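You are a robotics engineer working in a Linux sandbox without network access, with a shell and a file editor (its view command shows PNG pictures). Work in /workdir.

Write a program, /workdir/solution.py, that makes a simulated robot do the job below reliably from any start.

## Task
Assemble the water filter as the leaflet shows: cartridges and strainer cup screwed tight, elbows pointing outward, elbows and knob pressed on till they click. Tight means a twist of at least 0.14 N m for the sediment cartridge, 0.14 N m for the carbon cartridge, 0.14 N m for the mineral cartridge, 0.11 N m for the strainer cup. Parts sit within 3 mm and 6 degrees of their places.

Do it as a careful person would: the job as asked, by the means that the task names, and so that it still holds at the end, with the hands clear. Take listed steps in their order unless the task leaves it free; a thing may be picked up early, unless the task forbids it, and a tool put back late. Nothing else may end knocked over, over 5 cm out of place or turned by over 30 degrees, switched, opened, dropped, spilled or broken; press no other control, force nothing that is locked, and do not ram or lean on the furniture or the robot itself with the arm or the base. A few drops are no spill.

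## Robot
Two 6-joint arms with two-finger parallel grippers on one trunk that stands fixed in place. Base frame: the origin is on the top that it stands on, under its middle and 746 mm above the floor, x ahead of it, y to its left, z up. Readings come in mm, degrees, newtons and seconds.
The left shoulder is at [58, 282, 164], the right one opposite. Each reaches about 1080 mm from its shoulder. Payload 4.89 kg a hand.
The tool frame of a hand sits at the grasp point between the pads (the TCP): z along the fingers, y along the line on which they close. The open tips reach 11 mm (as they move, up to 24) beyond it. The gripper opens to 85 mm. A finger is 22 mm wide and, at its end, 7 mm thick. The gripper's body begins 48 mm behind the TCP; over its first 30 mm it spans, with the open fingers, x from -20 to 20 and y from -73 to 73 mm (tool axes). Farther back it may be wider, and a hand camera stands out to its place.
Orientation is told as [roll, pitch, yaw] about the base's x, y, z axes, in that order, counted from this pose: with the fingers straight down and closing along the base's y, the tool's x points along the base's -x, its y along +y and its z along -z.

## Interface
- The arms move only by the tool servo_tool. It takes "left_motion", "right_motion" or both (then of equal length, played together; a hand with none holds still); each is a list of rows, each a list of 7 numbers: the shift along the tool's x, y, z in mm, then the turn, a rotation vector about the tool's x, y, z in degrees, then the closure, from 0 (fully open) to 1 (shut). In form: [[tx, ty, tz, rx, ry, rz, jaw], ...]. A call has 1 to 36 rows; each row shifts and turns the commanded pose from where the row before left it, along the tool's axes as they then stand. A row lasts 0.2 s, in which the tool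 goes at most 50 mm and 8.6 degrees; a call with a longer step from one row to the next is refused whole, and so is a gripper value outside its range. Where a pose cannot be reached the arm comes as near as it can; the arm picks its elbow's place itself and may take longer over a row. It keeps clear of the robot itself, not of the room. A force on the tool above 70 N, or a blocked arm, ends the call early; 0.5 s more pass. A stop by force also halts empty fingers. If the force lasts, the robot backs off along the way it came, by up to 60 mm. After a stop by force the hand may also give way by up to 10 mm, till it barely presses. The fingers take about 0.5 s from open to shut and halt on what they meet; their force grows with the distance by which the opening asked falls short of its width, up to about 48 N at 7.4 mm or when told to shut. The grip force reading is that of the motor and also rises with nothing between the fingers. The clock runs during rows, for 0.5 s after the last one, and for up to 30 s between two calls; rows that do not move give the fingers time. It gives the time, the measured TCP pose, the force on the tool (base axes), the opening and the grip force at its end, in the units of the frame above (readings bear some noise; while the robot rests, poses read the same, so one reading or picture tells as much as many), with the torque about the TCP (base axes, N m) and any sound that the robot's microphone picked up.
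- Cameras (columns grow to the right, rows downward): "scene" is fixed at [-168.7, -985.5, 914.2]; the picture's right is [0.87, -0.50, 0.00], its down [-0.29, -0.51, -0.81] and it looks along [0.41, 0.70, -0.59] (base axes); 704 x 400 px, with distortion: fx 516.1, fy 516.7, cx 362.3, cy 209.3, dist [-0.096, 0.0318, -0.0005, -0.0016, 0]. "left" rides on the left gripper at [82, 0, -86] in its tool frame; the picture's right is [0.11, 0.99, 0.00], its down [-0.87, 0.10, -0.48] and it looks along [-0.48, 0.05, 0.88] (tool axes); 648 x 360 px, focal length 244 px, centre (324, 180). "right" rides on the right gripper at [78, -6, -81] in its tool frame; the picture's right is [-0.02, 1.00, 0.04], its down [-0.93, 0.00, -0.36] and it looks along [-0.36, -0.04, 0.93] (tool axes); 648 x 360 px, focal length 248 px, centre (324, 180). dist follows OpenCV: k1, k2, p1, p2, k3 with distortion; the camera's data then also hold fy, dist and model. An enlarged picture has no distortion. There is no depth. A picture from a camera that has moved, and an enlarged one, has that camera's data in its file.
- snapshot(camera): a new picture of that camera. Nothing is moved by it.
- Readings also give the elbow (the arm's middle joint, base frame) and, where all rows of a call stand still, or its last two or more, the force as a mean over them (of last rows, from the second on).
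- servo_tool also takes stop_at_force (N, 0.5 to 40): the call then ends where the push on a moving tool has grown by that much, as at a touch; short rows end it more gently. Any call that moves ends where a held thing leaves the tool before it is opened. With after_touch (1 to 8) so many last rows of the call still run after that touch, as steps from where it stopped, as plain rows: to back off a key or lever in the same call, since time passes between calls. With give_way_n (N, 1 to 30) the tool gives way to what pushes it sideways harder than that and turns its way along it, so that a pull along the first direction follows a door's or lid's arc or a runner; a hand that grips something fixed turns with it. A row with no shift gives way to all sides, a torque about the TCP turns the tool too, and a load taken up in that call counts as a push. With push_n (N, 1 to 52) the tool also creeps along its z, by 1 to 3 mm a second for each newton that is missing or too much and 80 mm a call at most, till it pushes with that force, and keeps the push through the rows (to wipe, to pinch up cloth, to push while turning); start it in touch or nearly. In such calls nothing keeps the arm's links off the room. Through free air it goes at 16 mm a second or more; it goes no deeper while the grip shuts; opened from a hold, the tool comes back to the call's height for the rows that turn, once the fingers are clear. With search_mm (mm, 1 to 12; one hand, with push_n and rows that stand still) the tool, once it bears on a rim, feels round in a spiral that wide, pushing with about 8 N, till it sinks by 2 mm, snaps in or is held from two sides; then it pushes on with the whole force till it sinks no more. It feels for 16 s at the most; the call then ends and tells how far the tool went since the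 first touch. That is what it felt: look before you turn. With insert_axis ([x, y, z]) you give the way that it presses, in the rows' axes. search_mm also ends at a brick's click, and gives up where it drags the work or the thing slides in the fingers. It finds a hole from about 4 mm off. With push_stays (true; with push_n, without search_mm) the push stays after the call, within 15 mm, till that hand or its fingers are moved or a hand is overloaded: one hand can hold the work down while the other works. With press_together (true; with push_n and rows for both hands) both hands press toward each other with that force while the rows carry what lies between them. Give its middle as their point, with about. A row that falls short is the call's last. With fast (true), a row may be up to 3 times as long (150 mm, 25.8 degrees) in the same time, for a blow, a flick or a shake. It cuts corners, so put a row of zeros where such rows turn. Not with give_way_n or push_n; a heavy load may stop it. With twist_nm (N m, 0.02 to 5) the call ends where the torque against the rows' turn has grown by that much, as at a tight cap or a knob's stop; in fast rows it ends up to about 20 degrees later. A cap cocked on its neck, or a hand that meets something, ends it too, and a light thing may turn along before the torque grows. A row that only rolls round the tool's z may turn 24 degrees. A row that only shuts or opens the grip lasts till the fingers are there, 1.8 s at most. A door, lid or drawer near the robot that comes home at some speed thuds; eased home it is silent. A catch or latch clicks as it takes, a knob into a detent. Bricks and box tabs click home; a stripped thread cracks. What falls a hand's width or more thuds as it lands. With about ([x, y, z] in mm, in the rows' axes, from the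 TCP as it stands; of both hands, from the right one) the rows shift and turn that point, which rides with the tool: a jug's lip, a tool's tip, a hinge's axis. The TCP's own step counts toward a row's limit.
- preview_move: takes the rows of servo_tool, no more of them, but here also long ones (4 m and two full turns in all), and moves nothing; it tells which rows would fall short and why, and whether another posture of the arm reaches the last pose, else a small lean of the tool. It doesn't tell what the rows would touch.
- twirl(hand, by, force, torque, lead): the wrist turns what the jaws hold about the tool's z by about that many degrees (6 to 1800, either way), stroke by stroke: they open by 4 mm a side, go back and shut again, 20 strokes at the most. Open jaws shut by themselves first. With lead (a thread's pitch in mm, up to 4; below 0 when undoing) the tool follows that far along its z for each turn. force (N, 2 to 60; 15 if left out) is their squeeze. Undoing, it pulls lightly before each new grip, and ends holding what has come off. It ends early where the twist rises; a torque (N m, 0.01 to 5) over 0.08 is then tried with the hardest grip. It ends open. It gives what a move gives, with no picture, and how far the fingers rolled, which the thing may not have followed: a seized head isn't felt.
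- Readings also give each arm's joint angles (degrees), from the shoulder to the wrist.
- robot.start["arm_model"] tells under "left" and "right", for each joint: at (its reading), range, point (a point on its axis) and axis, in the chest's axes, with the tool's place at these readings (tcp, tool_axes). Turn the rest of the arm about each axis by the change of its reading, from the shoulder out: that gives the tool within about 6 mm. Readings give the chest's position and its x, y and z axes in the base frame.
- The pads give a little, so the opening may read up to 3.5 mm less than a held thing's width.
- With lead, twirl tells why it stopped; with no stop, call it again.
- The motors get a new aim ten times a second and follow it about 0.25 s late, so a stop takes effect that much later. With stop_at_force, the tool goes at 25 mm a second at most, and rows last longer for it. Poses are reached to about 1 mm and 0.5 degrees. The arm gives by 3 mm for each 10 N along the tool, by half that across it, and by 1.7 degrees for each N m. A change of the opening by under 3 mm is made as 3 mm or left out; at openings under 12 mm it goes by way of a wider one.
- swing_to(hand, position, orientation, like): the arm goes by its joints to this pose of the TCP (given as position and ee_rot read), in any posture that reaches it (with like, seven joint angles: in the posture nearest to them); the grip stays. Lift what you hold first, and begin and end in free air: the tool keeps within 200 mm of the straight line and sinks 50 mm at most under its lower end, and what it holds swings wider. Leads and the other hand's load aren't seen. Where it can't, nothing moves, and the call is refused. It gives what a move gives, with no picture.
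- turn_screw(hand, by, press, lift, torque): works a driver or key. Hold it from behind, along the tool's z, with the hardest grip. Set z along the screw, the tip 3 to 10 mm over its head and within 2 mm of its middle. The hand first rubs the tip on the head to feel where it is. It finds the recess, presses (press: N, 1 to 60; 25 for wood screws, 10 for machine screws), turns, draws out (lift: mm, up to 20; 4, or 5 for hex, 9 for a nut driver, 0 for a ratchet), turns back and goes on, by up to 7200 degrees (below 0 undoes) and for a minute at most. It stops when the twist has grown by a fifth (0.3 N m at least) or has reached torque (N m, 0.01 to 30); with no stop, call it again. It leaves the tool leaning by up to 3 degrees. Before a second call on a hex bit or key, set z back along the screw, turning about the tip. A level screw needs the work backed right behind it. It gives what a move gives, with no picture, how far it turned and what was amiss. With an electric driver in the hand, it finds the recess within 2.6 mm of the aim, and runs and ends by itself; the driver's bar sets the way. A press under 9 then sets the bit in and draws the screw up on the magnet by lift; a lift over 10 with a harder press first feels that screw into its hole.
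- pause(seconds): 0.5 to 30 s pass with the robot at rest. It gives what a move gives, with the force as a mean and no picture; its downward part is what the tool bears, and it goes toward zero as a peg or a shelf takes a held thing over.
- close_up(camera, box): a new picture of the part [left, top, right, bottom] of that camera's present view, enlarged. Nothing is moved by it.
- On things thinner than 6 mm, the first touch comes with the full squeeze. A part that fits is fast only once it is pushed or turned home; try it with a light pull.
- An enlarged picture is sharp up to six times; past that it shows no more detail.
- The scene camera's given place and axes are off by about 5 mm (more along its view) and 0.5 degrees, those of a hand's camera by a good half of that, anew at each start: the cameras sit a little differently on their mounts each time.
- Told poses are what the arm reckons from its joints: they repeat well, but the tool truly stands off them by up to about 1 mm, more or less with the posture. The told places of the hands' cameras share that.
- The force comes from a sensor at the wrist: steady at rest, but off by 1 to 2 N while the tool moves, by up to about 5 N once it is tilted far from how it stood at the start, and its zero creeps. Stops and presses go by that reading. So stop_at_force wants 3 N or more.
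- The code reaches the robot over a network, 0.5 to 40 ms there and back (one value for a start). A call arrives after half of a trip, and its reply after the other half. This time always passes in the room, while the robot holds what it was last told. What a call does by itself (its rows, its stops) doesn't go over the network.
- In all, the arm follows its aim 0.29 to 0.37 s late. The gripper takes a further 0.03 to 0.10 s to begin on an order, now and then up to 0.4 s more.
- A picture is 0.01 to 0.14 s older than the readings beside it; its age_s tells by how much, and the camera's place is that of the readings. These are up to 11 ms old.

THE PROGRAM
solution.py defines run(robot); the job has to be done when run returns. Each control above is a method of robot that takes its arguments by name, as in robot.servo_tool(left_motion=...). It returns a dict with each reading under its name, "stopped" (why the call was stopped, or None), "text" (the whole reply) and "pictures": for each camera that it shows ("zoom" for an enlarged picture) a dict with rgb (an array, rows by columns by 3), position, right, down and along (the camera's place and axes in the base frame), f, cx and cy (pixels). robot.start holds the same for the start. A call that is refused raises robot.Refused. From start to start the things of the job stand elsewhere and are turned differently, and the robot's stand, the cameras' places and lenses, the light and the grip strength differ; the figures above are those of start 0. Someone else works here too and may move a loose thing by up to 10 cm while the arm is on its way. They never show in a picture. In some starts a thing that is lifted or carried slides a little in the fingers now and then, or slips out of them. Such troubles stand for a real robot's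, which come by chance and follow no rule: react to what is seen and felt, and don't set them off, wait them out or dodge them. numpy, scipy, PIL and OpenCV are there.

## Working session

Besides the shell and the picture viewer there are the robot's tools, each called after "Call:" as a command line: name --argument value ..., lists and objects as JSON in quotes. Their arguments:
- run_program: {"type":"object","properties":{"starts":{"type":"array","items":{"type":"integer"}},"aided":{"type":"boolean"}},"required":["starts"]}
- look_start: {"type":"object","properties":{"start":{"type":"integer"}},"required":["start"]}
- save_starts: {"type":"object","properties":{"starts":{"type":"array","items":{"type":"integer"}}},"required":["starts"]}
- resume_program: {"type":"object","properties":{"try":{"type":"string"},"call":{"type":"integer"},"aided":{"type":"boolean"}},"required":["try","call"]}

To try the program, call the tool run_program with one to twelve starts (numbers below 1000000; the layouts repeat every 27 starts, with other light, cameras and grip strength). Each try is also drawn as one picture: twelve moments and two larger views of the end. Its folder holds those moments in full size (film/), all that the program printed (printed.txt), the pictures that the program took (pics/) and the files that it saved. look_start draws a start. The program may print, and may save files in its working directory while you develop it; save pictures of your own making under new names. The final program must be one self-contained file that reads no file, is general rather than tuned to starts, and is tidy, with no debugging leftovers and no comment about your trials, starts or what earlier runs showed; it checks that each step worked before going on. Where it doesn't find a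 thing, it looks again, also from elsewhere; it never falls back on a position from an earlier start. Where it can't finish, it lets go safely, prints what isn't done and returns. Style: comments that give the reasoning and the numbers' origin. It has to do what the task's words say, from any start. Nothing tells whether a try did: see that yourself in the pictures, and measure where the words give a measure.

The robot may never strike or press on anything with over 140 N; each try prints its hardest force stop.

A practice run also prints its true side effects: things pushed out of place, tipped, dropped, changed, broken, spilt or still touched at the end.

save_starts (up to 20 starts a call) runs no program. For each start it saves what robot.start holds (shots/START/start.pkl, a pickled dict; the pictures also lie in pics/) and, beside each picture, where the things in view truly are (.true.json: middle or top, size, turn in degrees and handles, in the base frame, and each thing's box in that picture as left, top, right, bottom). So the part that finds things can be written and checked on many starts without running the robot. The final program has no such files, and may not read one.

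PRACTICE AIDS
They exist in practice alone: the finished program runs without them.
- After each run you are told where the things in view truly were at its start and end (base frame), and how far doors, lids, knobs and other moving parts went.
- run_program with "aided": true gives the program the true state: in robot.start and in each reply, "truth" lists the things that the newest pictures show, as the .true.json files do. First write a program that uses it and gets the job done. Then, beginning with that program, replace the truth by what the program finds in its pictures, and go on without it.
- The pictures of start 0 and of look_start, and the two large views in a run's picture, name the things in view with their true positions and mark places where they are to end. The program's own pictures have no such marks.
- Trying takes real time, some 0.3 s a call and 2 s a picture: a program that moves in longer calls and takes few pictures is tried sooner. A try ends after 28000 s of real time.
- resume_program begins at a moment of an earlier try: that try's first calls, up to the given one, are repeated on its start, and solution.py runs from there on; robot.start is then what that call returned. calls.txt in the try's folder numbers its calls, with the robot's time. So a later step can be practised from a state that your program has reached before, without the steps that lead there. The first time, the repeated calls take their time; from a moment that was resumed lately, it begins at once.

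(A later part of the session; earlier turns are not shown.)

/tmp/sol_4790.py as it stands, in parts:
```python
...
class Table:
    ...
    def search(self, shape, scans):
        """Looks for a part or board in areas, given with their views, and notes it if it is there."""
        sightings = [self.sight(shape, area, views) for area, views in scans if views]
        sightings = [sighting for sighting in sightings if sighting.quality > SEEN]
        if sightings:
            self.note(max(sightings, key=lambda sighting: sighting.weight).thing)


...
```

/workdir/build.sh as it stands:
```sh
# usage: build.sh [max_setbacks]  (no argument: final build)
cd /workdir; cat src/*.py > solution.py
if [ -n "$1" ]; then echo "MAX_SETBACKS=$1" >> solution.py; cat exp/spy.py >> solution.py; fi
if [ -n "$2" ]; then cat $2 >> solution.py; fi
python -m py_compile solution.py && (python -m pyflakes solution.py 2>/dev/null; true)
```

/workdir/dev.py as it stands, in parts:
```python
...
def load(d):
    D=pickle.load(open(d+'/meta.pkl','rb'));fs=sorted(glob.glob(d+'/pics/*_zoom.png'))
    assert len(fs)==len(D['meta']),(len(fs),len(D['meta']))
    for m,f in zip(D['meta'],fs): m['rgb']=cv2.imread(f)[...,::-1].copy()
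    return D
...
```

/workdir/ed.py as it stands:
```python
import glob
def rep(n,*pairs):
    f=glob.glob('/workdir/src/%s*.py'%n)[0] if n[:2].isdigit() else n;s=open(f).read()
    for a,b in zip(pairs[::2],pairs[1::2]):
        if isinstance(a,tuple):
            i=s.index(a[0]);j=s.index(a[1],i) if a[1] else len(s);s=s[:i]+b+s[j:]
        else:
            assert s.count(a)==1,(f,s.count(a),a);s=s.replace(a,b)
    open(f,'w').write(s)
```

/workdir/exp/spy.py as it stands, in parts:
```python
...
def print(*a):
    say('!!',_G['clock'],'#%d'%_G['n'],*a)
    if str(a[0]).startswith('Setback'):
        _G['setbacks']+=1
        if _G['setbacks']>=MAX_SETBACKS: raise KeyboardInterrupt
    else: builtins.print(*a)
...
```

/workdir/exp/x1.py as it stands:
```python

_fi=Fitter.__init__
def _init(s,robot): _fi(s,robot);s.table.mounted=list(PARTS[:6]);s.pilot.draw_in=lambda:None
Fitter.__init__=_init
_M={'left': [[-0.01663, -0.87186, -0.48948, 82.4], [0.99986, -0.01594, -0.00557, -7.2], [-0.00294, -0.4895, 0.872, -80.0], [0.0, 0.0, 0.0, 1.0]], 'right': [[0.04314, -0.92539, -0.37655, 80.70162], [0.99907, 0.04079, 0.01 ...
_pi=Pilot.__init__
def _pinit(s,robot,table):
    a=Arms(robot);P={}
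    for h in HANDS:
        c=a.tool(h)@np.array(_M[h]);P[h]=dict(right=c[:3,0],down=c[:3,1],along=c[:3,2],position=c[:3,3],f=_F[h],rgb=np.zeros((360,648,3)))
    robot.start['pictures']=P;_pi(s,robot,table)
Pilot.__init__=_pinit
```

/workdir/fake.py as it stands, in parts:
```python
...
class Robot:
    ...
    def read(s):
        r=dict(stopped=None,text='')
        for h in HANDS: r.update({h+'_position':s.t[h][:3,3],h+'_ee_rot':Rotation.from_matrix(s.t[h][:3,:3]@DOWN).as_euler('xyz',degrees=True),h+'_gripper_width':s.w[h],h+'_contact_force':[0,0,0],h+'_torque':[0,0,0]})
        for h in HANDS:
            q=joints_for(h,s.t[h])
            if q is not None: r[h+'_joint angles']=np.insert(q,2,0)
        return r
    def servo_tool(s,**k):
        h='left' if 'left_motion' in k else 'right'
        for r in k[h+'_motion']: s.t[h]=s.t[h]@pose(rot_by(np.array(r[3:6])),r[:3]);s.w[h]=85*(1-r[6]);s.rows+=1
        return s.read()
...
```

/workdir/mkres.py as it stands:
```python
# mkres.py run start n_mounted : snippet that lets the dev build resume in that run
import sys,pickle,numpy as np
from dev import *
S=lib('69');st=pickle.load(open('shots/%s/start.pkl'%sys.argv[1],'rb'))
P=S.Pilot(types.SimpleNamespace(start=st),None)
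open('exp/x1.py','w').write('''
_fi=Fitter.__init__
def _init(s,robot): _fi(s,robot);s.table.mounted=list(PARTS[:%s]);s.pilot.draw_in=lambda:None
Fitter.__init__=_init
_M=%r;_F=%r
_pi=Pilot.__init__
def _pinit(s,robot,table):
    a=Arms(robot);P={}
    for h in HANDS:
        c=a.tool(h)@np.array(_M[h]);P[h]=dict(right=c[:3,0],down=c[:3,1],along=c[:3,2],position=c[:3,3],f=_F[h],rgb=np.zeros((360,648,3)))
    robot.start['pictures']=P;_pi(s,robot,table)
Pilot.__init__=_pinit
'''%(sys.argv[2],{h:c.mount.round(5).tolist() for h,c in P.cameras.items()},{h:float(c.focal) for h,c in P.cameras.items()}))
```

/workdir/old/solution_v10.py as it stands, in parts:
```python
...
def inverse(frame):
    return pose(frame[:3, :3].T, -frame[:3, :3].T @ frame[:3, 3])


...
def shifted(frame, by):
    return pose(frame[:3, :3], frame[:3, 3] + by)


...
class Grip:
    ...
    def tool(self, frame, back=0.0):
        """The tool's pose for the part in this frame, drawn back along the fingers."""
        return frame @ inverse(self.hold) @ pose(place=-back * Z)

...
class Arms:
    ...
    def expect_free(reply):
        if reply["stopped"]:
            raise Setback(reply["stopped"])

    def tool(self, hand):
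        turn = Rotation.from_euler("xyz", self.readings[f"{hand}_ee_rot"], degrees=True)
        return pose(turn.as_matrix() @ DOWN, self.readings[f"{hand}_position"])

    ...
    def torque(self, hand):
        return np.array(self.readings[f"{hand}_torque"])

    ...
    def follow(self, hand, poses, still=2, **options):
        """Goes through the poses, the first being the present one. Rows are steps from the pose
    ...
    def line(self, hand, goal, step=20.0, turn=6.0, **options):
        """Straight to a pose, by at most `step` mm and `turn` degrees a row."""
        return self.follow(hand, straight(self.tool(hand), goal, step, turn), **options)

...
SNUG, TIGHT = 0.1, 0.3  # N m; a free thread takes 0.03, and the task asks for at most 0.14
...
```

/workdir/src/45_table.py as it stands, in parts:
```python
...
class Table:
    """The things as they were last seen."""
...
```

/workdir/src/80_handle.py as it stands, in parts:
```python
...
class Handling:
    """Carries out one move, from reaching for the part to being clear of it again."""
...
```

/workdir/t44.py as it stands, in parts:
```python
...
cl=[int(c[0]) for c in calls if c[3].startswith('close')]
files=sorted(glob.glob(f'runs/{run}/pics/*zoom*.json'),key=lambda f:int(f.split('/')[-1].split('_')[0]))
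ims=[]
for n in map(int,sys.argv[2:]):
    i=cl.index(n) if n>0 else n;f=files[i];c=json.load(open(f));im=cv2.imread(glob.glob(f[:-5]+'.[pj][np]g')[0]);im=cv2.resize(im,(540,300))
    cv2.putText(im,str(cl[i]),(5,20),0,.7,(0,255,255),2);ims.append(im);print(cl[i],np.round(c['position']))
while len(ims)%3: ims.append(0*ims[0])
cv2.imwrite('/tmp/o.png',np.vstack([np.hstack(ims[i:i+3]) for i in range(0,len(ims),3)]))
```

```bash
cd /workdir; export OMP_NUM_THREADS=1 OPENBLAS_NUM_THREADS=1; python mkres.py 584 3; grep -n "def loose" -A3 src/45_table.py; cat exp/x1.py > exp/x2.py; cat >> exp/x2.py <<'EOF'
_lo=Table.loose
Table.loose=lambda s:sorted(_lo(s),key=lambda p:p.name!='blue elbow')
_pr=Handling.press
def _press(s):
    _pr(s); raise KeyboardInterrupt
Handling.press=_press
EOF
sh build.sh 6 exp/x2.py
```

```text
36:    def loose(self):
37-        return [part for part in PARTS if part not in self.mounted]
38-
39-    def height(self):
```

Call:
resume_program --try "043_start584" --call 380 --aided true

```text
start 584: the program ran to its end; ended at 1033 s after 230 calls; force stops 0; side effects: none; picture: runs/048_start584/film.png
truly, at the start (base frame, mm): filter manifold middle [252.0, 28.0, 13.0], turned -180.0 degrees; mesh strainer middle [297.0, -240.0, 13.0], turned -86.0 degrees; sediment cartridge middle [309.0, 190.0, 21.0], turned 9.0 degrees; carbon cartridge middle [373.0, 360.0, 12.0], turned -88.0 degrees; mineral cartridge middle [53.0, 249.0, 12.0], turned -24.0 degrees; strainer cup middle [268.0, -120.0, 6.0], turned 76.0 degrees; red elbow middle [359.0, -227.0, 0.0], turned 126.0 degrees; blue elbow middle [358.0, -275.0, 0.0], turned -93.0 degrees; flow knob middle [119.0, -272.0, 11.0], turned -61.0 degrees; water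 filter leaflet middle [530.0, -38.0, 123.0], turned -98.0 degrees; cartridge board middle [253.0, 232.0, -2.0], turned -101.0 degrees; fittings board middle [219.0, -223.0, -2.0], turned -96.0 degrees
truly, at the end (base frame, mm): filter manifold middle [252.0, 29.0, 13.0], turned -180.0 degrees; mesh strainer middle [297.0, -240.0, 13.0], turned -86.0 degrees; sediment cartridge middle [326.0, 3.0, 75.0], turned 161.0 degrees; carbon cartridge middle [252.0, 3.0, 75.0], turned -80.0 degrees; mineral cartridge middle [178.0, 2.0, 75.0], turned -20.0 degrees; strainer cup middle [268.0, -120.0, 6.0], turned 76.0 degrees; red elbow middle [359.0, -227.0, 0.0], turned 126.0 degrees; blue elbow middle [153.0, 67.0, 42.0], turned -179.0 degrees; flow knob middle [119.0, -272.0, 11.0], turned -61.0 degrees; cartridge board middle [253.0, 232.0, -2.0], turned -101.0 degrees; fittings board middle [219.0, -223.0, -2.0], turned -96.0 degrees; water filter leaflet middle [530.0, -38.0, 123.0], turned -98.0 degrees
```

```bash
cd /workdir; L=runs/048_start584/log.txt; grep -E "^MOVE|^!!" $L | cut -c1-150; tail -24 $L | cut -c1-140; tail -16 runs/048_start584/calls.txt; head -2 runs/048_start584/calls.txt
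```

```text
MOVE 884 #154 blue elbow left 0 put [297.8 228.3 10.8] lean 94 slant 8>9 w35.1/47.1
MOVE 940 #173 blue elbow left 0 put [288.0 213.8 -0.6] lean 0 slant 34>60 w31.4/43.4
MOVE 974 #189 blue elbow left 0 mount slant 0>0 w29.4/41.4
    #207 1001 l n3 [151.8 66.0 102.0] [0.5 1.2 -89.7] F[0.3 0.2 0.4] Mz0.02 w29.3/62 
    #208 1003 l n7 stop=8.0 [151.4 66.4 79.4] [0.8 0.7 -89.6] F[-0.3 -0.7 0.5] Mz0.03 w29.3/62 
    #209 1005 l n16 stop=4.0 [151.3 66.6 75.2] [0.8 0.7 -89.6] F[0.3 -0.6 -0.1] Mz0.02 w29.3/62 : F
  offer above 12.9
    #210 1008 l n10 push=8.0 [151.4 66.4 75.2] [0.8 0.8 -89.6] F[-1.3 1.6 8.8] Mz0.04 w29.3/61 
    #211 1011 l n2 push=8.0 sear=4 [151.5 67.5 65.6] [0.4 -0.6 -90.0] F[1.0 0.4 0.0] Mz0.01 w29.3/61 : it sank and bears again, or is held f
  sink above 3.3
    #212 1012 l n2 [151.5 67.5 65.6] [0.4 -0.6 -90.0] F[1.0 0.3 -0.1] Mz0.01 w35.1/0 
    #213 1014 l n8 [151.0 68.2 130.1] [0.4 -0.6 -90.0] F[0.0 0.3 -0.6] Mz-0.01 w35.1/0 
  inspect mani [251.8 28.2 12.8] lean0.0 ERR[-0.2 -0.8 0.2] yaw0.1 s0.923/0.924 q0.46 v45
  seat blue [157.5 66.8 43.2] lean0.3 ERR[0.5 -0.3 0.2] 0.3 misfit[0.2 2.2 0.9] q0.45 v46
    #219 1016 l n2 [151.0 68.2 130.0] [0.4 -0.6 -90.0] F[0.1 0.3 -0.6] Mz-0.01 w0.0/45 
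    #220 1019 l n10 stop=8.0 [157.3 67.2 91.0] [0.4 -0.6 -90.0] F[0.5 -0.1 0.6] Mz0.03 w0.0/45 
    #221 1021 l n8 stop=4.0 [157.7 67.0 84.9] [0.4 -0.6 -90.0] F[0.6 0.2 1.0] Mz0.04 w0.0/45 : F
    #222 1022 l n3 [157.8 67.0 84.9] [0.4 -0.6 -90.0] F[0.3 1.3 5.9] Mz0.04 w0.0/52 
    #223 1023 l n3 [158.0 66.8 84.7] [0.5 -0.5 -90.0] F[-1.1 3.1 14.4] Mz0.04 w0.0/52 
    #224 1025 l n3 [158.2 66.8 84.6] [0.4 -0.5 -90.0] F[-2.0 4.4 20.5] Mz0.04 w0.0/52 
    #225 1026 l n3 [158.4 66.4 84.5] [0.4 -0.5 -90.0] F[-3.5 6.4 29.1] Mz0.04 w0.0/52 
    #226 1027 l n3 [158.3 66.2 84.4] [0.6 -0.5 -90.0] F[-1.8 6.9 33.8] Mz0.03 w0.0/52 
    #227 1028 l n3 [158.2 66.7 83.5] [0.6 -0.3 -90.0] F[-3.2 9.8 39.5] Mz0.04 w0.0/52  heard: snap
    #228 1030 l n6 [157.5 67.2 99.8] [0.4 -0.6 -90.0] F[0.5 -0.2 -0.4] Mz0.00 w0.0/45 
    #229 1032 l n4 [151.1 68.3 130.7] [0.4 -0.6 -90.0] F[0.0 0.5 -0.8] Mz0.00 w0.0/45 
    #230 1033 l n2 [151.2 68.3 130.7] [0.4 -0.6 -90.0] F[0.1 0.4 -0.7] Mz0.00 w36.0/0 
END 1033.1 real 396 setbacks 0
595 1014.3 s close_up
596 1014.4 s close_up
597 1014.4 s close_up
598 1014.7 s close_up
599 1016.1 s servo_tool
600 1018.8 s servo_tool
601 1020.7 s servo_tool
602 1022.0 s servo_tool
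603 1023.3 s servo_tool
604 1024.6 s servo_tool
605 1025.8 s servo_tool
606 1027.1 s servo_tool
607 1028.4 s servo_tool
608 1030.3 s servo_tool
609 1031.8 s servo_tool
610 1033.1 s servo_tool
1 1.9 s servo_tool
2 4.0 s servo_tool
```

```bash
cd /workdir; cat > solution.py <<'EOF'
import numpy as np
def run(robot):
    def go(steps,**k):
        r=robot.servo_tool(left_motion=[[0,0,s,0,0,0,1] for s in steps],**k)
        f=r['left_contact_force']
        return r,'%.0f(%.0f)'%(f[2],np.hypot(*f[:2]))+('*SNAP' if 'snap' in r['text'] else '')+(' STOP '+r['stopped'].split(':')[1][:60] if r['stopped'] else '')
    for name,steps in (('2.5x1',[2.5,0,0]),('2.5x1',[2.5,0,0]),('.5x5',[.5]*5+[0,0]),('1.25x1',[1.25,0,0]),('.25x10',[.25]*10+[0,0])):
        out=[]
        for _ in range(24):
            r,s=go(steps);out.append(s)
            if r['stopped'] or r['left_contact_force'][2]>54: break
        print(name,*out)
        go([-8]*4+[0,0]);r,_=go([0,0]);go([r['left_position'][2]-89,0,0]);go([1.5]*5+[0,0],stop_at_force=4)
EOF
```

```text
(no output)
```

Call:
resume_program --try "048_start584" --call 601

```text
start 584: the program crashed; ended at 1043 s after 17 calls; force stops 1, the hardest at 70 N; side effects: none; picture: runs/049_start584/film.png
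truly, at the start (base frame, mm): filter manifold middle [252.0, 28.0, 13.0], turned -180.0 degrees; mesh strainer middle [297.0, -240.0, 13.0], turned -86.0 degrees; sediment cartridge middle [309.0, 190.0, 21.0], turned 9.0 degrees; carbon cartridge middle [373.0, 360.0, 12.0], turned -88.0 degrees; mineral cartridge middle [53.0, 249.0, 12.0], turned -24.0 degrees; strainer cup middle [268.0, -120.0, 6.0], turned 76.0 degrees; red elbow middle [359.0, -227.0, 0.0], turned 126.0 degrees; blue elbow middle [358.0, -275.0, 0.0], turned -93.0 degrees; flow knob middle [119.0, -272.0, 11.0], turned -61.0 degrees; water filter leaflet middle [530.0, -38.0, 123.0], turned -98.0 degrees; cartridge board middle [253.0, 232.0, -2.0], turned -101.0 degrees; fittings board middle [219.0, -223.0, -2.0], turned -96.0 degrees
truly, at the end (base frame, mm): filter manifold middle [252.0, 29.0, 13.0], turned -180.0 degrees; mesh strainer middle [297.0, -240.0, 13.0], turned -86.0 degrees; sediment cartridge middle [326.0, 3.0, 75.0], turned 161.0 degrees; carbon cartridge middle [252.0, 3.0, 75.0], turned -80.0 degrees; mineral cartridge middle [178.0, 2.0, 75.0], turned -20.0 degrees; strainer cup middle [268.0, -120.0, 6.0], turned 76.0 degrees; red elbow middle [359.0, -227.0, 0.0], turned 126.0 degrees; blue elbow middle [336.0, 117.0, 4.0], turned -147.0 degrees; flow knob middle [119.0, -272.0, 11.0], turned -61.0 degrees; cartridge board middle [254.0, 243.0, -2.0], turned -100.0 degrees; water filter leaflet middle [530.0, -38.0, 123.0], turned -98.0 degrees; fittings board middle [219.0, -223.0, -2.0], turned -96.0 degrees
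2.5x1 0(1) -0(1) -0(1) 0(1) -0(0) 0(1) 3(1) 10(3) 19(5) 26(7) 35(9) 41(11) 51(13) 57(14)
Traceback (most recent call last):
  File "solution.py", line 13, in run
    go([-8]*4+[0,0]);r,_=go([0,0]);go([r['left_position'][2]-89,0,0]);go([1.5]*5+[0,0],stop_at_force=4)
                                   ~~^^^^^^^^^^^^^^^^^^^^^^^^^^^^^^^^
  File "solution.py", line 4, in go
    r=robot.servo_tool(left_motion=[[0,0,s,0,0,0,1] for s in steps],**k)
Refused: row 1 steps farther than a row can; nothing moved
```

```bash
cd /workdir; cat > exp/snap.py <<'EOF'
import numpy as np
def run(robot):
    def go(steps,**k):
        r=robot.servo_tool(left_motion=[[0,0,s,0,0,0,1] for s in steps],**k)
        f=r['left_contact_force']
        return r,'%.0f(%.0f)'%(f[2],np.hypot(*f[:2]))+('*SNAP' if 'snap' in r['text'] else '')+(' STOP '+r['stopped'].split(':')[1][:60] if r['stopped'] else '')
    robot.servo_tool(left_motion=[[DX,DY,0,0,0,0,1],[0]*6+[1],[0]*6+[1]])
    r,_=go([1.5]*6+[0,0],stop_at_force=4);out=[r['left_position']]
    go([FIRST,0,0])
    for _ in range(24):
        r,s=go(STEPS);out.append(s)
        if r['stopped'] or 'snap' in r['text'] or r['left_contact_force'][2]>54: break
    print(*out,r['left_position'])
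EOF
(cat exp/snap.py; echo 'DX,DY,FIRST,STEPS=0,0,2.5,[2.5,0,0]') > solution.py
```

```text
(no output)
```

Call:
resume_program --try "048_start584" --call 600

```text
start 584: the program ran to its end; ended at 1030 s after 8 calls; force stops 0; side effects: wf out is still touched; picture: runs/050_start584/film.png
truly, at the start (base frame, mm): filter manifold middle [252.0, 28.0, 13.0], turned -180.0 degrees; mesh strainer middle [297.0, -240.0, 13.0], turned -86.0 degrees; sediment cartridge middle [309.0, 190.0, 21.0], turned 9.0 degrees; carbon cartridge middle [373.0, 360.0, 12.0], turned -88.0 degrees; mineral cartridge middle [53.0, 249.0, 12.0], turned -24.0 degrees; strainer cup middle [268.0, -120.0, 6.0], turned 76.0 degrees; red elbow middle [359.0, -227.0, 0.0], turned 126.0 degrees; blue elbow middle [358.0, -275.0, 0.0], turned -93.0 degrees; flow knob middle [119.0, -272.0, 11.0], turned -61.0 degrees; water filter leaflet middle [530.0, -38.0, 123.0], turned -98.0 degrees; cartridge board middle [253.0, 232.0, -2.0], turned -101.0 degrees; fittings board middle [219.0, -223.0, -2.0], turned -96.0 degrees
truly, at the end (base frame, mm): filter manifold middle [252.0, 29.0, 13.0], turned -180.0 degrees; mesh strainer middle [297.0, -240.0, 13.0], turned -86.0 degrees; sediment cartridge middle [326.0, 3.0, 75.0], turned 161.0 degrees; carbon cartridge middle [252.0, 3.0, 75.0], turned -80.0 degrees; mineral cartridge middle [178.0, 2.0, 75.0], turned -20.0 degrees; strainer cup middle [268.0, -120.0, 6.0], turned 76.0 degrees; red elbow middle [359.0, -227.0, 0.0], turned 126.0 degrees; blue elbow middle [153.0, 66.0, 42.0], turned -177.0 degrees; flow knob middle [119.0, -272.0, 11.0], turned -61.0 degrees; cartridge board middle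 [253.0, 232.0, -2.0], turned -101.0 degrees; fittings board middle [219.0, -223.0, -2.0], turned -96.0 degrees; water filter leaflet middle [530.0, -38.0, 123.0], turned -98.0 degrees
[157.8, 66.4, 84.9] 16(3) 21(5) 30(7) 35(7) 39(9)*SNAP [158.6, 65.7, 83.5]
```

```bash
cd /workdir; (cat exp/snap.py; echo 'import os;_r=np.random.default_rng(list(os.urandom(4)));DX,DY=_r.uniform(-1.5,1.5,2).tolist();FIRST=float(_r.uniform(0,2.5));STEPS=[2.5,0,0];print(round(DX,1),round(DY,1),round(FIRST,1))') > solution.py
```

```text
(no output)
```

Call:
resume_program --try "048_start584" --call 600

```text
start 584: the program ran to its end; ended at 1030 s after 8 calls; force stops 0; side effects: wf out is still touched; picture: runs/051_start584/film.png
truly, at the start (base frame, mm): filter manifold middle [252.0, 28.0, 13.0], turned -180.0 degrees; mesh strainer middle [297.0, -240.0, 13.0], turned -86.0 degrees; sediment cartridge middle [309.0, 190.0, 21.0], turned 9.0 degrees; carbon cartridge middle [373.0, 360.0, 12.0], turned -88.0 degrees; mineral cartridge middle [53.0, 249.0, 12.0], turned -24.0 degrees; strainer cup middle [268.0, -120.0, 6.0], turned 76.0 degrees; red elbow middle [359.0, -227.0, 0.0], turned 126.0 degrees; blue elbow middle [358.0, -275.0, 0.0], turned -93.0 degrees; flow knob middle [119.0, -272.0, 11.0], turned -61.0 degrees; water filter leaflet middle [530.0, -38.0, 123.0], turned -98.0 degrees; cartridge board middle [253.0, 232.0, -2.0], turned -101.0 degrees; fittings board middle [219.0, -223.0, -2.0], turned -96.0 degrees
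truly, at the end (base frame, mm): filter manifold middle [252.0, 29.0, 13.0], turned -180.0 degrees; mesh strainer middle [297.0, -240.0, 13.0], turned -86.0 degrees; sediment cartridge middle [326.0, 3.0, 75.0], turned 161.0 degrees; carbon cartridge middle [252.0, 3.0, 75.0], turned -80.0 degrees; mineral cartridge middle [178.0, 2.0, 75.0], turned -20.0 degrees; strainer cup middle [268.0, -120.0, 6.0], turned 76.0 degrees; red elbow middle [359.0, -227.0, 0.0], turned 126.0 degrees; blue elbow middle [153.0, 66.0, 42.0], turned -177.0 degrees; flow knob middle [119.0, -272.0, 11.0], turned -61.0 degrees; cartridge board middle [253.0, 232.0, -2.0], turned -101.0 degrees; fittings board middle [219.0, -223.0, -2.0], turned -96.0 degrees; water filter leaflet middle [530.0, -38.0, 123.0], turned -98.0 degrees
1.1 -0.3 2.1
[157.8, 67.2, 84.8] 11(3) 20(6) 26(7) 33(8) 37(10)*SNAP [158.5, 66.8, 83.5]
```

Call:
resume_program --try "048_start584" --call 600

```text
start 584: the program ran to its end; ended at 1031 s after 9 calls; force stops 0; side effects: wf out is still touched; picture: runs/052_start584/film.png
truly, at the start (base frame, mm): filter manifold middle [252.0, 28.0, 13.0], turned -180.0 degrees; mesh strainer middle [297.0, -240.0, 13.0], turned -86.0 degrees; sediment cartridge middle [309.0, 190.0, 21.0], turned 9.0 degrees; carbon cartridge middle [373.0, 360.0, 12.0], turned -88.0 degrees; mineral cartridge middle [53.0, 249.0, 12.0], turned -24.0 degrees; strainer cup middle [268.0, -120.0, 6.0], turned 76.0 degrees; red elbow middle [359.0, -227.0, 0.0], turned 126.0 degrees; blue elbow middle [358.0, -275.0, 0.0], turned -93.0 degrees; flow knob middle [119.0, -272.0, 11.0], turned -61.0 degrees; water filter leaflet middle [530.0, -38.0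, 123.0], turned -98.0 degrees; cartridge board middle [253.0, 232.0, -2.0], turned -101.0 degrees; fittings board middle [219.0, -223.0, -2.0], turned -96.0 degrees
truly, at the end (base frame, mm): filter manifold middle [252.0, 29.0, 13.0], turned -180.0 degrees; mesh strainer middle [297.0, -240.0, 13.0], turned -86.0 degrees; sediment cartridge middle [326.0, 3.0, 75.0], turned 161.0 degrees; carbon cartridge middle [252.0, 3.0, 75.0], turned -80.0 degrees; mineral cartridge middle [178.0, 2.0, 75.0], turned -20.0 degrees; strainer cup middle [268.0, -120.0, 6.0], turned 76.0 degrees; red elbow middle [359.0, -227.0, 0.0], turned 126.0 degrees; blue elbow middle [153.0, 66.0, 42.0], turned -177.0 degrees; flow knob middle [119.0, -272.0, 11.0], turned -61.0 degrees; cartridge board middle [253.0, 232.0, -2.0], turned -101.0 degrees; fittings board middle [219.0, -223.0, -2.0], turned -96.0 degrees; water filter leaflet middle [530.0, -38.0, 123.0], turned -98.0 degrees
0.9 -1.1 1.3
[156.8, 67.4, 84.8] 12(2) 18(4) 24(5) 32(7) 37(7) 43(10)*SNAP [157.7, 67.4, 83.7]
```

Call:
resume_program --try "048_start584" --call 600

```text
start 584: the program ran to its end; ended at 1031 s after 9 calls; force stops 0; side effects: wf out is still touched; picture: runs/053_start584/film.png
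truly, at the start (base frame, mm): filter manifold middle [252.0, 28.0, 13.0], turned -180.0 degrees; mesh strainer middle [297.0, -240.0, 13.0], turned -86.0 degrees; sediment cartridge middle [309.0, 190.0, 21.0], turned 9.0 degrees; carbon cartridge middle [373.0, 360.0, 12.0], turned -88.0 degrees; mineral cartridge middle [53.0, 249.0, 12.0], turned -24.0 degrees; strainer cup middle [268.0, -120.0, 6.0], turned 76.0 degrees; red elbow middle [359.0, -227.0, 0.0], turned 126.0 degrees; blue elbow middle [358.0, -275.0, 0.0], turned -93.0 degrees; flow knob middle [119.0, -272.0, 11.0], turned -61.0 degrees; water filter leaflet middle [530.0, -38.0, 123.0], turned -98.0 degrees; cartridge board middle [253.0, 232.0, -2.0], turned -101.0 degrees; fittings board middle [219.0, -223.0, -2.0], turned -96.0 degrees
truly, at the end (base frame, mm): filter manifold middle [252.0, 29.0, 13.0], turned -180.0 degrees; mesh strainer middle [297.0, -240.0, 13.0], turned -86.0 degrees; sediment cartridge middle [326.0, 3.0, 75.0], turned 161.0 degrees; carbon cartridge middle [252.0, 3.0, 75.0], turned -80.0 degrees; mineral cartridge middle [178.0, 2.0, 75.0], turned -20.0 degrees; strainer cup middle [268.0, -120.0, 6.0], turned 76.0 degrees; red elbow middle [359.0, -227.0, 0.0], turned 126.0 degrees; blue elbow middle [153.0, 66.0, 42.0], turned -177.0 degrees; flow knob middle [119.0, -272.0, 11.0], turned -61.0 degrees; cartridge board middle [253.0, 232.0, -2.0], turned -101.0 degrees; fittings board middle [219.0, -223.0, -2.0], turned -96.0 degrees; water filter leaflet middle [530.0, -38.0, 123.0], turned -98.0 degrees
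-0.4 -0.7 0.4
[157.6, 66.2, 84.9] 10(2) 16(3) 24(6) 30(7) 35(7) 41(10)*SNAP [158.1, 65.9, 83.6]
```

Call:
resume_program --try "048_start584" --call 600

```text
start 584: the program ran to its end; ended at 1031 s after 9 calls; force stops 0; side effects: wf out is still touched; picture: runs/054_start584/film.png
truly, at the start (base frame, mm): filter manifold middle [252.0, 28.0, 13.0], turned -180.0 degrees; mesh strainer middle [297.0, -240.0, 13.0], turned -86.0 degrees; sediment cartridge middle [309.0, 190.0, 21.0], turned 9.0 degrees; carbon cartridge middle [373.0, 360.0, 12.0], turned -88.0 degrees; mineral cartridge middle [53.0, 249.0, 12.0], turned -24.0 degrees; strainer cup middle [268.0, -120.0, 6.0], turned 76.0 degrees; red elbow middle [359.0, -227.0, 0.0], turned 126.0 degrees; blue elbow middle [358.0, -275.0, 0.0], turned -93.0 degrees; flow knob middle [119.0, -272.0, 11.0], turned -61.0 degrees; water filter leaflet middle [530.0, -38.0, 123.0], turned -98.0 degrees; cartridge board middle [253.0, 232.0, -2.0], turned -101.0 degrees; fittings board middle [219.0, -223.0, -2.0], turned -96.0 degrees
truly, at the end (base frame, mm): filter manifold middle [252.0, 29.0, 13.0], turned -180.0 degrees; mesh strainer middle [297.0, -240.0, 13.0], turned -86.0 degrees; sediment cartridge middle [326.0, 3.0, 75.0], turned 161.0 degrees; carbon cartridge middle [252.0, 3.0, 75.0], turned -80.0 degrees; mineral cartridge middle [178.0, 2.0, 75.0], turned -20.0 degrees; strainer cup middle [268.0, -120.0, 6.0], turned 76.0 degrees; red elbow middle [359.0, -227.0, 0.0], turned 126.0 degrees; blue elbow middle [153.0, 66.0, 42.0], turned -177.0 degrees; flow knob middle [119.0, -272.0, 11.0], turned -61.0 degrees; cartridge board middle [253.0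, 232.0, -2.0], turned -101.0 degrees; fittings board middle [219.0, -223.0, -2.0], turned -96.0 degrees; water filter leaflet middle [530.0, -38.0, 123.0], turned -98.0 degrees
-1.1 1.0 1.7
[158.3, 65.3, 84.8] 11(3) 17(4) 25(5) 31(7) 36(6) 42(10)*SNAP [159.8, 65.0, 83.6]
```

Call:
resume_program --try "048_start584" --call 600

```text
start 584: the program ran to its end; ended at 1030 s after 8 calls; force stops 0; side effects: wf out is still touched; picture: runs/055_start584/film.png
truly, at the start (base frame, mm): filter manifold middle [252.0, 28.0, 13.0], turned -180.0 degrees; mesh strainer middle [297.0, -240.0, 13.0], turned -86.0 degrees; sediment cartridge middle [309.0, 190.0, 21.0], turned 9.0 degrees; carbon cartridge middle [373.0, 360.0, 12.0], turned -88.0 degrees; mineral cartridge middle [53.0, 249.0, 12.0], turned -24.0 degrees; strainer cup middle [268.0, -120.0, 6.0], turned 76.0 degrees; red elbow middle [359.0, -227.0, 0.0], turned 126.0 degrees; blue elbow middle [358.0, -275.0, 0.0], turned -93.0 degrees; flow knob middle [119.0, -272.0, 11.0], turned -61.0 degrees; water filter leaflet middle [530.0, -38.0, 123.0], turned -98.0 degrees; cartridge board middle [253.0, 232.0, -2.0], turned -101.0 degrees; fittings board middle [219.0, -223.0, -2.0], turned -96.0 degrees
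truly, at the end (base frame, mm): filter manifold middle [252.0, 29.0, 13.0], turned -180.0 degrees; mesh strainer middle [297.0, -240.0, 13.0], turned -86.0 degrees; sediment cartridge middle [326.0, 3.0, 75.0], turned 161.0 degrees; carbon cartridge middle [252.0, 3.0, 75.0], turned -80.0 degrees; mineral cartridge middle [178.0, 2.0, 75.0], turned -20.0 degrees; strainer cup middle [268.0, -120.0, 6.0], turned 76.0 degrees; red elbow middle [359.0, -227.0, 0.0], turned 126.0 degrees; blue elbow middle [153.0, 66.0, 42.0], turned -177.0 degrees; flow knob middle [119.0, -272.0, 11.0], turned -61.0 degrees; cartridge board middle [253.0, 232.0, -2.0], turned -101.0 degrees; fittings board middle [219.0, -223.0, -2.0], turned -96.0 degrees; water filter leaflet middle [530.0, -38.0, 123.0], turned -98.0 degrees
-1.4 -1.2 1.9
[156.5, 64.8, 84.8] 13(2) 21(5) 27(6) 32(7) 37(8)*SNAP [157.4, 64.5, 83.6]
```

```bash
cd /workdir; cat > exp/search.py <<'EOF'
import numpy as np
def run(robot):
    def show(r): print(r['clock'],r['left_position'],r['left_ee_rot'],r['left_contact_force'],r['left_gripper_width'],(r.get('stopped') or '')[:120],[l for l in r['text'].split('\n') if 'touch' in l or 'heard' in l])
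    show(robot.start)
    show(robot.servo_tool(left_motion=[[0]*6+[1]]*2,push_n=8,search_mm=4))
    show(robot.servo_tool(left_motion=[[0,0,0,0,0,7,1]]*3,push_n=12,twist_nm=.1))
    show(robot.servo_tool(left_motion=[[0]*6+[1-36.5/85]]*2))
EOF
cp exp/search.py solution.py; grep -h -B3 -A2 "sear=" runs/0[34]*/log.txt | grep -A5 "offer above [5-9]\." | cut -c1-200 | head -30
```

```text
  offer above 8.4
    #803 1408 l n10 push=8.0 [340.1 -109.6 83.2] [0.2 -0.7 94.7] F[-1.8 1.5 8.8] Mz0.02 w30.4/46 
    #804 1411 l n2 push=8.0 sear=4 [339.6 -109.0 74.5] [0.0 0.0 94.7] F[-1.2 0.7 2.3] Mz0.01 w30.4/46 : it sank and bears again, or is held from two sides the left tool went since the first touch: [-0
  sink above -0.4
    #805 1412 l n2 [339.7 -109.0 74.4] [0.0 0.0 94.7] F[-1.0 0.1 1.0] Mz0.01 w36.8/0 
--
--
  offer above 9.8
    #431 760 r n10 push=8.0 [257.3 28.2 71.5] [0.0 -0.6 -10.6] F[-0.3 0.5 0.1] Mz0.01 w13.1/19 
    #432 767 r n2 push=8.0 sear=4 [258.0 26.3 64.4] [1.0 -0.8 -10.1] F[0.5 1.1 -0.4] Mz-0.01 w13.6/20 : it sank and bears again, or is held from two sides the right tool went since the first touch: [0
  sink above -1.0
    #433 768 r n2 [258.0 26.4 64.4] [1.0 -0.8 -10.1] F[0.3 0.7 -0.3] Mz-0.02 w19.5/0 
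--
```

Call:
resume_program --try "043_start584" --call 461

```text
start 584: the program ran to its end; ended at 842 s after 3 calls; force stops 0; side effects: none; picture: runs/056_start584/film.png
truly, at the start (base frame, mm): filter manifold middle [252.0, 28.0, 13.0], turned -180.0 degrees; mesh strainer middle [297.0, -240.0, 13.0], turned -86.0 degrees; sediment cartridge middle [309.0, 190.0, 21.0], turned 9.0 degrees; carbon cartridge middle [373.0, 360.0, 12.0], turned -88.0 degrees; mineral cartridge middle [53.0, 249.0, 12.0], turned -24.0 degrees; strainer cup middle [268.0, -120.0, 6.0], turned 76.0 degrees; red elbow middle [359.0, -227.0, 0.0], turned 126.0 degrees; blue elbow middle [358.0, -275.0, 0.0], turned -93.0 degrees; flow knob middle [119.0, -272.0, 11.0], turned -61.0 degrees; water filter leaflet middle [530.0, -38.0, 123.0], turned -98.0 degrees; cartridge board middle [253.0, 232.0, -2.0], turned -101.0 degrees; fittings board middle [219.0, -223.0, -2.0], turned -96.0 degrees
truly, at the end (base frame, mm): filter manifold middle [252.0, 29.0, 13.0], turned -179.0 degrees; mesh strainer middle [285.0, 68.0, 36.0], turned -56.0 degrees; sediment cartridge middle [326.0, 4.0, 75.0], turned 161.0 degrees; carbon cartridge middle [252.0, 3.0, 75.0], turned -80.0 degrees; mineral cartridge middle [178.0, 2.0, 75.0], turned -20.0 degrees; strainer cup middle [285.0, 68.0, 48.0], turned 148.0 degrees; red elbow middle [359.0, -227.0, 0.0], turned 126.0 degrees; blue elbow middle [358.0, -275.0, 0.0], turned -93.0 degrees; flow knob middle [119.0, -272.0, 11.0], turned -61.0 degrees; cartridge board middle [253.0, 232.0, -2.0], turned -101.0 degrees; water filter leaflet middle [530.0, -38.0, 123.0], turned -98.0 degrees; fittings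 board middle [219.0, -223.0, -2.0], turned -96.0 degrees
834.1 [285.5, 67.2, 72.7] [0.1, 0.9, -88.9] [0.1, 1.4, 7.6] 28.8  []
839.1 [284.5, 67.6, 69.0] [0.0, 1.0, -88.3] [1.3, 0.0, 0.5] 28.8 stopped in row 2 (left hand): it sank and bears again, or is held from two sides; the commanded pose is now the measured ['the left tool went since the first touch: [-0.8, 0.3, -3.6]']
840.4 [284.4, 67.5, 68.8] [-0.2, 1.1, -109.3] [-3.6, 2.8, 12.1] 28.8  []
842.1 [284.4, 67.6, 68.8] [-0.2, 1.0, -109.3] [0.6, -0.2, -0.3] 36.8  []
```

```bash
cd /workdir; python - <<'EOF'
s=open('exp/search.py').read().replace("    show(robot.start)\n","""    import os;d=np.random.default_rng(list(os.urandom(4))).uniform(-1,1,2).round(1).tolist();print(d)
    robot.servo_tool(left_motion=[[0,0,-3,0,0,0,1],d+[0,0,0,0,1]]+[[0]*6+[1]]*2)
    robot.servo_tool(left_motion=[[0,0,1.5,0,0,0,1]]*8,stop_at_force=4)
    show(robot.servo_tool(left_motion=[[0]*6+[1]]*10,push_n=8))
""")
open('solution.py','w').write(s)
EOF
```

```text
(no output)
```

Call:
resume_program --try "043_start584" --call 461

```text
start 584: the program ran to its end; ended at 847 s after 6 calls; force stops 0; side effects: none; picture: runs/057_start584/film.png
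truly, at the start (base frame, mm): filter manifold middle [252.0, 28.0, 13.0], turned -180.0 degrees; mesh strainer middle [297.0, -240.0, 13.0], turned -86.0 degrees; sediment cartridge middle [309.0, 190.0, 21.0], turned 9.0 degrees; carbon cartridge middle [373.0, 360.0, 12.0], turned -88.0 degrees; mineral cartridge middle [53.0, 249.0, 12.0], turned -24.0 degrees; strainer cup middle [268.0, -120.0, 6.0], turned 76.0 degrees; red elbow middle [359.0, -227.0, 0.0], turned 126.0 degrees; blue elbow middle [358.0, -275.0, 0.0], turned -93.0 degrees; flow knob middle [119.0, -272.0, 11.0], turned -61.0 degrees; water filter leaflet middle [530.0, -38.0, 123.0], turned -98.0 degrees; cartridge board middle [253.0, 232.0, -2.0], turned -101.0 degrees; fittings board middle [219.0, -223.0, -2.0], turned -96.0 degrees
truly, at the end (base frame, mm): filter manifold middle [252.0, 29.0, 13.0], turned -180.0 degrees; mesh strainer middle [285.0, 67.0, 36.0], turned -56.0 degrees; sediment cartridge middle [326.0, 3.0, 75.0], turned 161.0 degrees; carbon cartridge middle [252.0, 3.0, 75.0], turned -80.0 degrees; mineral cartridge middle [178.0, 2.0, 75.0], turned -20.0 degrees; strainer cup middle [285.0, 68.0, 48.0], turned 148.0 degrees; red elbow middle [359.0, -227.0, 0.0], turned 126.0 degrees; blue elbow middle [358.0, -275.0, 0.0], turned -93.0 degrees; flow knob middle [119.0, -272.0, 11.0], turned -61.0 degrees; cartridge board middle [253.0, 232.0, -2.0], turned -101.0 degrees; water filter leaflet middle [530.0, -38.0, 123.0], turned -98.0 degrees; fittings board middle [219.0, -223.0, -2.0], turned -96.0 degrees
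[-0.6, 0.1]
839.4 [285.7, 67.2, 72.7] [0.1, 0.9, -88.9] [0.2, 1.1, 7.6] 28.8  []
844.2 [285.0, 67.1, 68.9] [0.0, 1.0, -88.6] [1.4, 0.0, 0.4] 28.8 stopped in row 2 (left hand): it sank and bears again, or is held from two sides; the commanded pose is now the measured ['the left tool went since the first touch: [-0.6, 0.1, -3.6]']
845.5 [284.8, 67.1, 68.7] [-0.2, 1.0, -109.4] [-3.6, 4.1, 12.5] 28.8  []
847.2 [284.8, 67.1, 68.7] [-0.2, 1.0, -109.4] [1.1, 0.1, -0.9] 36.8  []
```

Call:
resume_program --try "043_start584" --call 461

```text
start 584: the program ran to its end; ended at 849 s after 6 calls; force stops 0; side effects: none; picture: runs/058_start584/film.png
truly, at the start (base frame, mm): filter manifold middle [252.0, 28.0, 13.0], turned -180.0 degrees; mesh strainer middle [297.0, -240.0, 13.0], turned -86.0 degrees; sediment cartridge middle [309.0, 190.0, 21.0], turned 9.0 degrees; carbon cartridge middle [373.0, 360.0, 12.0], turned -88.0 degrees; mineral cartridge middle [53.0, 249.0, 12.0], turned -24.0 degrees; strainer cup middle [268.0, -120.0, 6.0], turned 76.0 degrees; red elbow middle [359.0, -227.0, 0.0], turned 126.0 degrees; blue elbow middle [358.0, -275.0, 0.0], turned -93.0 degrees; flow knob middle [119.0, -272.0, 11.0], turned -61.0 degrees; water filter leaflet middle [530.0, -38.0, 123.0], turned -98.0 degrees; cartridge board middle [253.0, 232.0, -2.0], turned -101.0 degrees; fittings board middle [219.0, -223.0, -2.0], turned -96.0 degrees
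truly, at the end (base frame, mm): filter manifold middle [251.0, 29.0, 13.0], turned -179.0 degrees; mesh strainer middle [284.0, 68.0, 36.0], turned -56.0 degrees; sediment cartridge middle [326.0, 4.0, 75.0], turned 161.0 degrees; carbon cartridge middle [252.0, 3.0, 75.0], turned -80.0 degrees; mineral cartridge middle [178.0, 2.0, 75.0], turned -20.0 degrees; strainer cup middle [284.0, 68.0, 48.0], turned 147.0 degrees; red elbow middle [359.0, -227.0, 0.0], turned 126.0 degrees; blue elbow middle [358.0, -275.0, 0.0], turned -93.0 degrees; flow knob middle [119.0, -272.0, 11.0], turned -61.0 degrees; cartridge board middle [253.0, 232.0, -2.0], turned -101.0 degrees; water filter leaflet middle [530.0, -38.0, 123.0], turned -98.0 degrees; fittings board middle [219.0, -223.0, -2.0], turned -96.0 degrees
[0.1, -0.5]
839.4 [284.9, 67.9, 72.7] [0.1, 0.9, -88.9] [-0.9, 1.4, 8.0] 28.8  []
846.0 [284.4, 67.6, 69.1] [0.2, 1.3, -88.7] [2.2, -0.3, 0.5] 28.8 stopped in row 2 (left hand): it sank and bears again, or is held from two sides; the commanded pose is now the measured ['the left tool went since the first touch: [-0.7, -0.3, -3.7]']
847.3 [284.2, 67.5, 68.9] [0.0, 1.4, -109.6] [-1.5, 2.2, 10.2] 28.8  []
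849.0 [284.2, 67.5, 68.9] [0.1, 1.3, -109.6] [0.6, -0.4, -0.4] 36.8  []
```

Call:
resume_program --try "043_start584" --call 461

```text
start 584: the program ran to its end; ended at 848 s after 6 calls; force stops 0; side effects: none; picture: runs/059_start584/film.png
truly, at the start (base frame, mm): filter manifold middle [252.0, 28.0, 13.0], turned -180.0 degrees; mesh strainer middle [297.0, -240.0, 13.0], turned -86.0 degrees; sediment cartridge middle [309.0, 190.0, 21.0], turned 9.0 degrees; carbon cartridge middle [373.0, 360.0, 12.0], turned -88.0 degrees; mineral cartridge middle [53.0, 249.0, 12.0], turned -24.0 degrees; strainer cup middle [268.0, -120.0, 6.0], turned 76.0 degrees; red elbow middle [359.0, -227.0, 0.0], turned 126.0 degrees; blue elbow middle [358.0, -275.0, 0.0], turned -93.0 degrees; flow knob middle [119.0, -272.0, 11.0], turned -61.0 degrees; water filter leaflet middle [530.0, -38.0, 123.0], turned -98.0 degrees; cartridge board middle [253.0, 232.0, -2.0], turned -101.0 degrees; fittings board middle [219.0, -223.0, -2.0], turned -96.0 degrees
truly, at the end (base frame, mm): filter manifold middle [252.0, 29.0, 13.0], turned -179.0 degrees; mesh strainer middle [285.0, 68.0, 36.0], turned -56.0 degrees; sediment cartridge middle [326.0, 4.0, 75.0], turned 161.0 degrees; carbon cartridge middle [252.0, 3.0, 75.0], turned -80.0 degrees; mineral cartridge middle [178.0, 2.0, 75.0], turned -20.0 degrees; strainer cup middle [285.0, 68.0, 48.0], turned 148.0 degrees; red elbow middle [359.0, -227.0, 0.0], turned 126.0 degrees; blue elbow middle [358.0, -275.0, 0.0], turned -93.0 degrees; flow knob middle [119.0, -272.0, 11.0], turned -61.0 degrees; cartridge board middle [253.0, 232.0, -2.0], turned -101.0 degrees; water filter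 leaflet middle [530.0, -38.0, 123.0], turned -98.0 degrees; fittings board middle [219.0, -223.0, -2.0], turned -96.0 degrees
[-0.3, 0.7]
839.4 [285.7, 67.2, 72.7] [0.1, 0.9, -88.9] [0.2, 1.1, 7.6] 28.8  []
844.6 [284.6, 67.5, 68.9] [0.2, 1.1, -88.6] [1.8, 0.3, 0.0] 28.8 stopped in row 2 (left hand): it sank and bears again, or is held from two sides; the commanded pose is now the measured ['the left tool went since the first touch: [-1.0, 0.4, -3.6]']
845.9 [284.5, 67.4, 68.7] [0.0, 1.2, -109.2] [-0.9, 2.4, 10.6] 28.8  []
847.6 [284.4, 67.5, 68.7] [0.0, 1.1, -109.2] [1.4, 0.1, -0.1] 36.8  []
```

```bash
cd /workdir; sh build.sh; cat runs/0[2-4]*/log.txt | grep -E "^    #.*twis" | sed -E 's/.*(twis=[0-9.]+).*w-?[0-9.]+\/-?[0-9]+ ?/\1 /' | sed -E 's/ (stops so|hardest).*//' | cut -c1-100 | sort | uniq -c | sort -rn | head; python - <<'EOF'
import pickle,glob,numpy as np
R={}
for f in sorted(glob.glob('runs/0[34]*/views.pkl')):
    V=pickle.load(open(f,'rb'))
    if not V or not V[-1]['truth']: continue
    v=V[-1];t=v['truth'];m=t['filter manifold'];s=m['size'][0]/264
    for n in v['mounted']:
        if n in t: R.setdefault(n,[]).append((t[n]['centre'][2]-m['centre'][2])/s)
print(t['strainer cup'] if 'strainer cup' in t else m)
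for n,a in R.items(): print(n,len(a),np.round(np.percentile(a,[0,10,50,90,100]),2))
EOF
```

```text
   1070 twis=0.1 
    167 twis=0.3 : the torque grew by the amount asked
    167 twis=0.1 : the torque grew by the amount asked
     20 twis=0.3 
{'name': 'strainer cup', 'centre': [268.0, -120.0, 6.0], 'size': [31.0, 31.0, 39.0], 'yaw': 76.0, 'tilt': 92, 'foot_top_z': [-16.0, 28.0]}
sediment cartridge 22 [66.25 66.51 67.08 67.49 67.89]
carbon cartridge 22 [66.25 66.51 67.08 67.49 67.89]
mineral cartridge 22 [66.25 66.51 67.08 67.49 67.89]
mesh strainer 21 [24.18 24.44 24.89 25.42 25.86]
strainer cup 21 [29.33 29.91 30.3  30.77 30.89]
red elbow 20 [30.31 30.9  31.38 31.76 31.83]
blue elbow 18 [30.31 30.83 31.33 31.77 31.83]
```

```bash
cd /workdir; cat runs/0[34]*/log.txt | grep -E "twis=0.3" | sed -E 's/.*F\[(.*)\] Mz([-0-9.]+) w([0-9.]+)\/([0-9]+)(.*)/\1 \2 \3 \4 \5/' | python -c "
import sys,numpy as np
L=[l.split() for l in sys.stdin];A=np.array([[*map(float,l[:6]),'torque' in l] for l in L])
for n,m in (('cup',A[:,4]<38),('cartridge',A[:,4]>=38)):
  for st in (1,0):
    B=A[m&(A[:,6]==st)]
    if len(B): print(n,'stopped' if st else 'ran on',len(B),'Mz',np.percentile(B[:,3],[0,10,50,90,100]).round(2),'side',np.percentile(np.hypot(B[:,0],B[:,1]),[0,50,90,100]).round(1))
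"
```

```text
cup stopped 17 Mz [-0.21 -0.16 -0.05  0.04  0.05] side [0.1 1.1 1.7 2.2]
cartridge stopped 53 Mz [-0.12  0.01  0.04  0.07  0.14] side [0.  0.7 1.2 1.7]
```

```bash
cd /workdir; python - <<'EOF'
from ed import rep
rep('60','''        self.clicks += bool(re.search("heard:.*(snap|click)", reply["text"]))
''','''        self.clicks += bool(re.search("heard:.*(snap|click)", reply["text"]))
        if "passed its limit" in reply["text"]:
            print(f"Overload at {self.readings['clock']} s: {reply['stopped']}.")
''')
rep('80','''            # Weak jaws may slip round the part a little short of the twist that would stop them.
            if is_snug and (reply["stopped"] or pilot.torque(hand)[2] - free_torque > 0.8 * TIGHT):
                return
            is_snug |= bool(reply["stopped"])
''','''            resists = "torque grew" in (reply["stopped"] or "")
            if not resists:  # a stop of any other kind says nothing about the thread
                pilot.expect_free(reply)
            # Weak jaws may slip round the part a little short of the twist that would stop them.
            if is_snug and (resists or pilot.torque(hand)[2] - free_torque > 0.8 * TIGHT):
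                return
            is_snug |= resists
''','''            pilot.follow(hand, [pilot.tool(hand), *arc[reached:first:-2], arc[first]])
''','''            way_back = [pilot.tool(hand), *arc[reached:first:-2], arc[first]]
            pilot.expect_free(pilot.follow(hand, way_back))
''','''        self.pilot.line(self.hand, shifted(goal @ inverse(self.held.frame), 40 * Z))
''','''        above = shifted(goal @ inverse(self.held.frame), 40 * Z)
        self.pilot.expect_free(self.pilot.line(self.hand, above))
''')
EOF
sh build.sh; diff solution.py old/solution_v10.py; awk 'length>100' solution.py | wc -l; grep -n "time\." solution.py; grep -h "passed its limit" runs/014_start0/log.txt | head -2; grep -n "l!=r\['stopped'\]" exp/spy.py | wc -l
python - <<'EOF'
import glob,json,cv2,numpy as np
rows=[]
for run,p in (('043_start575',(374.5,179,50)),('043_start587',(200,-107,58))):
    files=sorted(glob.glob(f'runs/{run}/pics/*zoom*.json'),key=lambda f:int(f.split('/')[-1].split('_')[0]))
    got=[]
    for f in files[::-1]:
        c=json.load(open(f));d=np.array(p)-c['position'];z=d@c['along'];u=d@c['right']/z*c['f']+c['cx'];v=d@c['down']/z*c['f']+c['cy']
        if z>0 and 40<u<2*c['cx']-40 and 40<v<2*c['cy']-40 or (z>0 and 40<u<608 and 40<v<320):
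            im=cv2.imread(glob.glob(f[:-5]+'.[pj][np]g')[0])
            if not(40<u<im.shape[1]-40 and 40<v<im.shape[0]-40): continue
            im=cv2.resize(im,(500,278));cv2.putText(im,run[-3:]+' '+f.split('/')[-1][:3],(5,20),0,.7,(0,255,255),2);got.append(im)
        if len(got)==6: break
    rows.append(np.hstack([got[0],got[3],got[5]]))
cv2.imwrite('/tmp/o.png',np.vstack(rows))
EOF
```

```text
1581,1582d1580
<         if "passed its limit" in reply["text"]:
<             print(f"Overload at {self.readings['clock']} s: {reply['stopped']}.")
2129,2130c2127
<         above = shifted(goal @ inverse(self.held.frame), 40 * Z)
<         self.pilot.expect_free(self.pilot.line(self.hand, above))
---
>         self.pilot.line(self.hand, shifted(goal @ inverse(self.held.frame), 40 * Z))
2200,2202d2196
<             resists = "torque grew" in (reply["stopped"] or "")
<             if not resists:  # a stop of any other kind says nothing about the thread
<                 pilot.expect_free(reply)
2204c2198
<             if is_snug and (resists or pilot.torque(hand)[2] - free_torque > 0.8 * TIGHT):
---
>             if is_snug and (reply["stopped"] or pilot.torque(hand)[2] - free_torque > 0.8 * TIGHT):
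2206c2200
<             is_snug |= resists
---
>             is_snug |= bool(reply["stopped"])
2212,2213c2206
<             way_back = [pilot.tool(hand), *arc[reached:first:-2], arc[first]]
<             pilot.expect_free(pilot.follow(hand, way_back))
---
>             pilot.follow(hand, [pilot.tool(hand), *arc[reached:first:-2], arc[first]])
0
1321:        if time.process_time() > self.deadline:
1505:            self.deadline = time.process_time() + 60
    #598 1066 l n3 [230.9 90.4 70.5] [0.8 1.1 -161.7] F[1.0 0.5 1.2] Mz-0.11 w32.8/48 : the force on the tool passed its limit at 80 N (the readings are from after the stop) stops so far: 1, the hardest at 80 N
1
```

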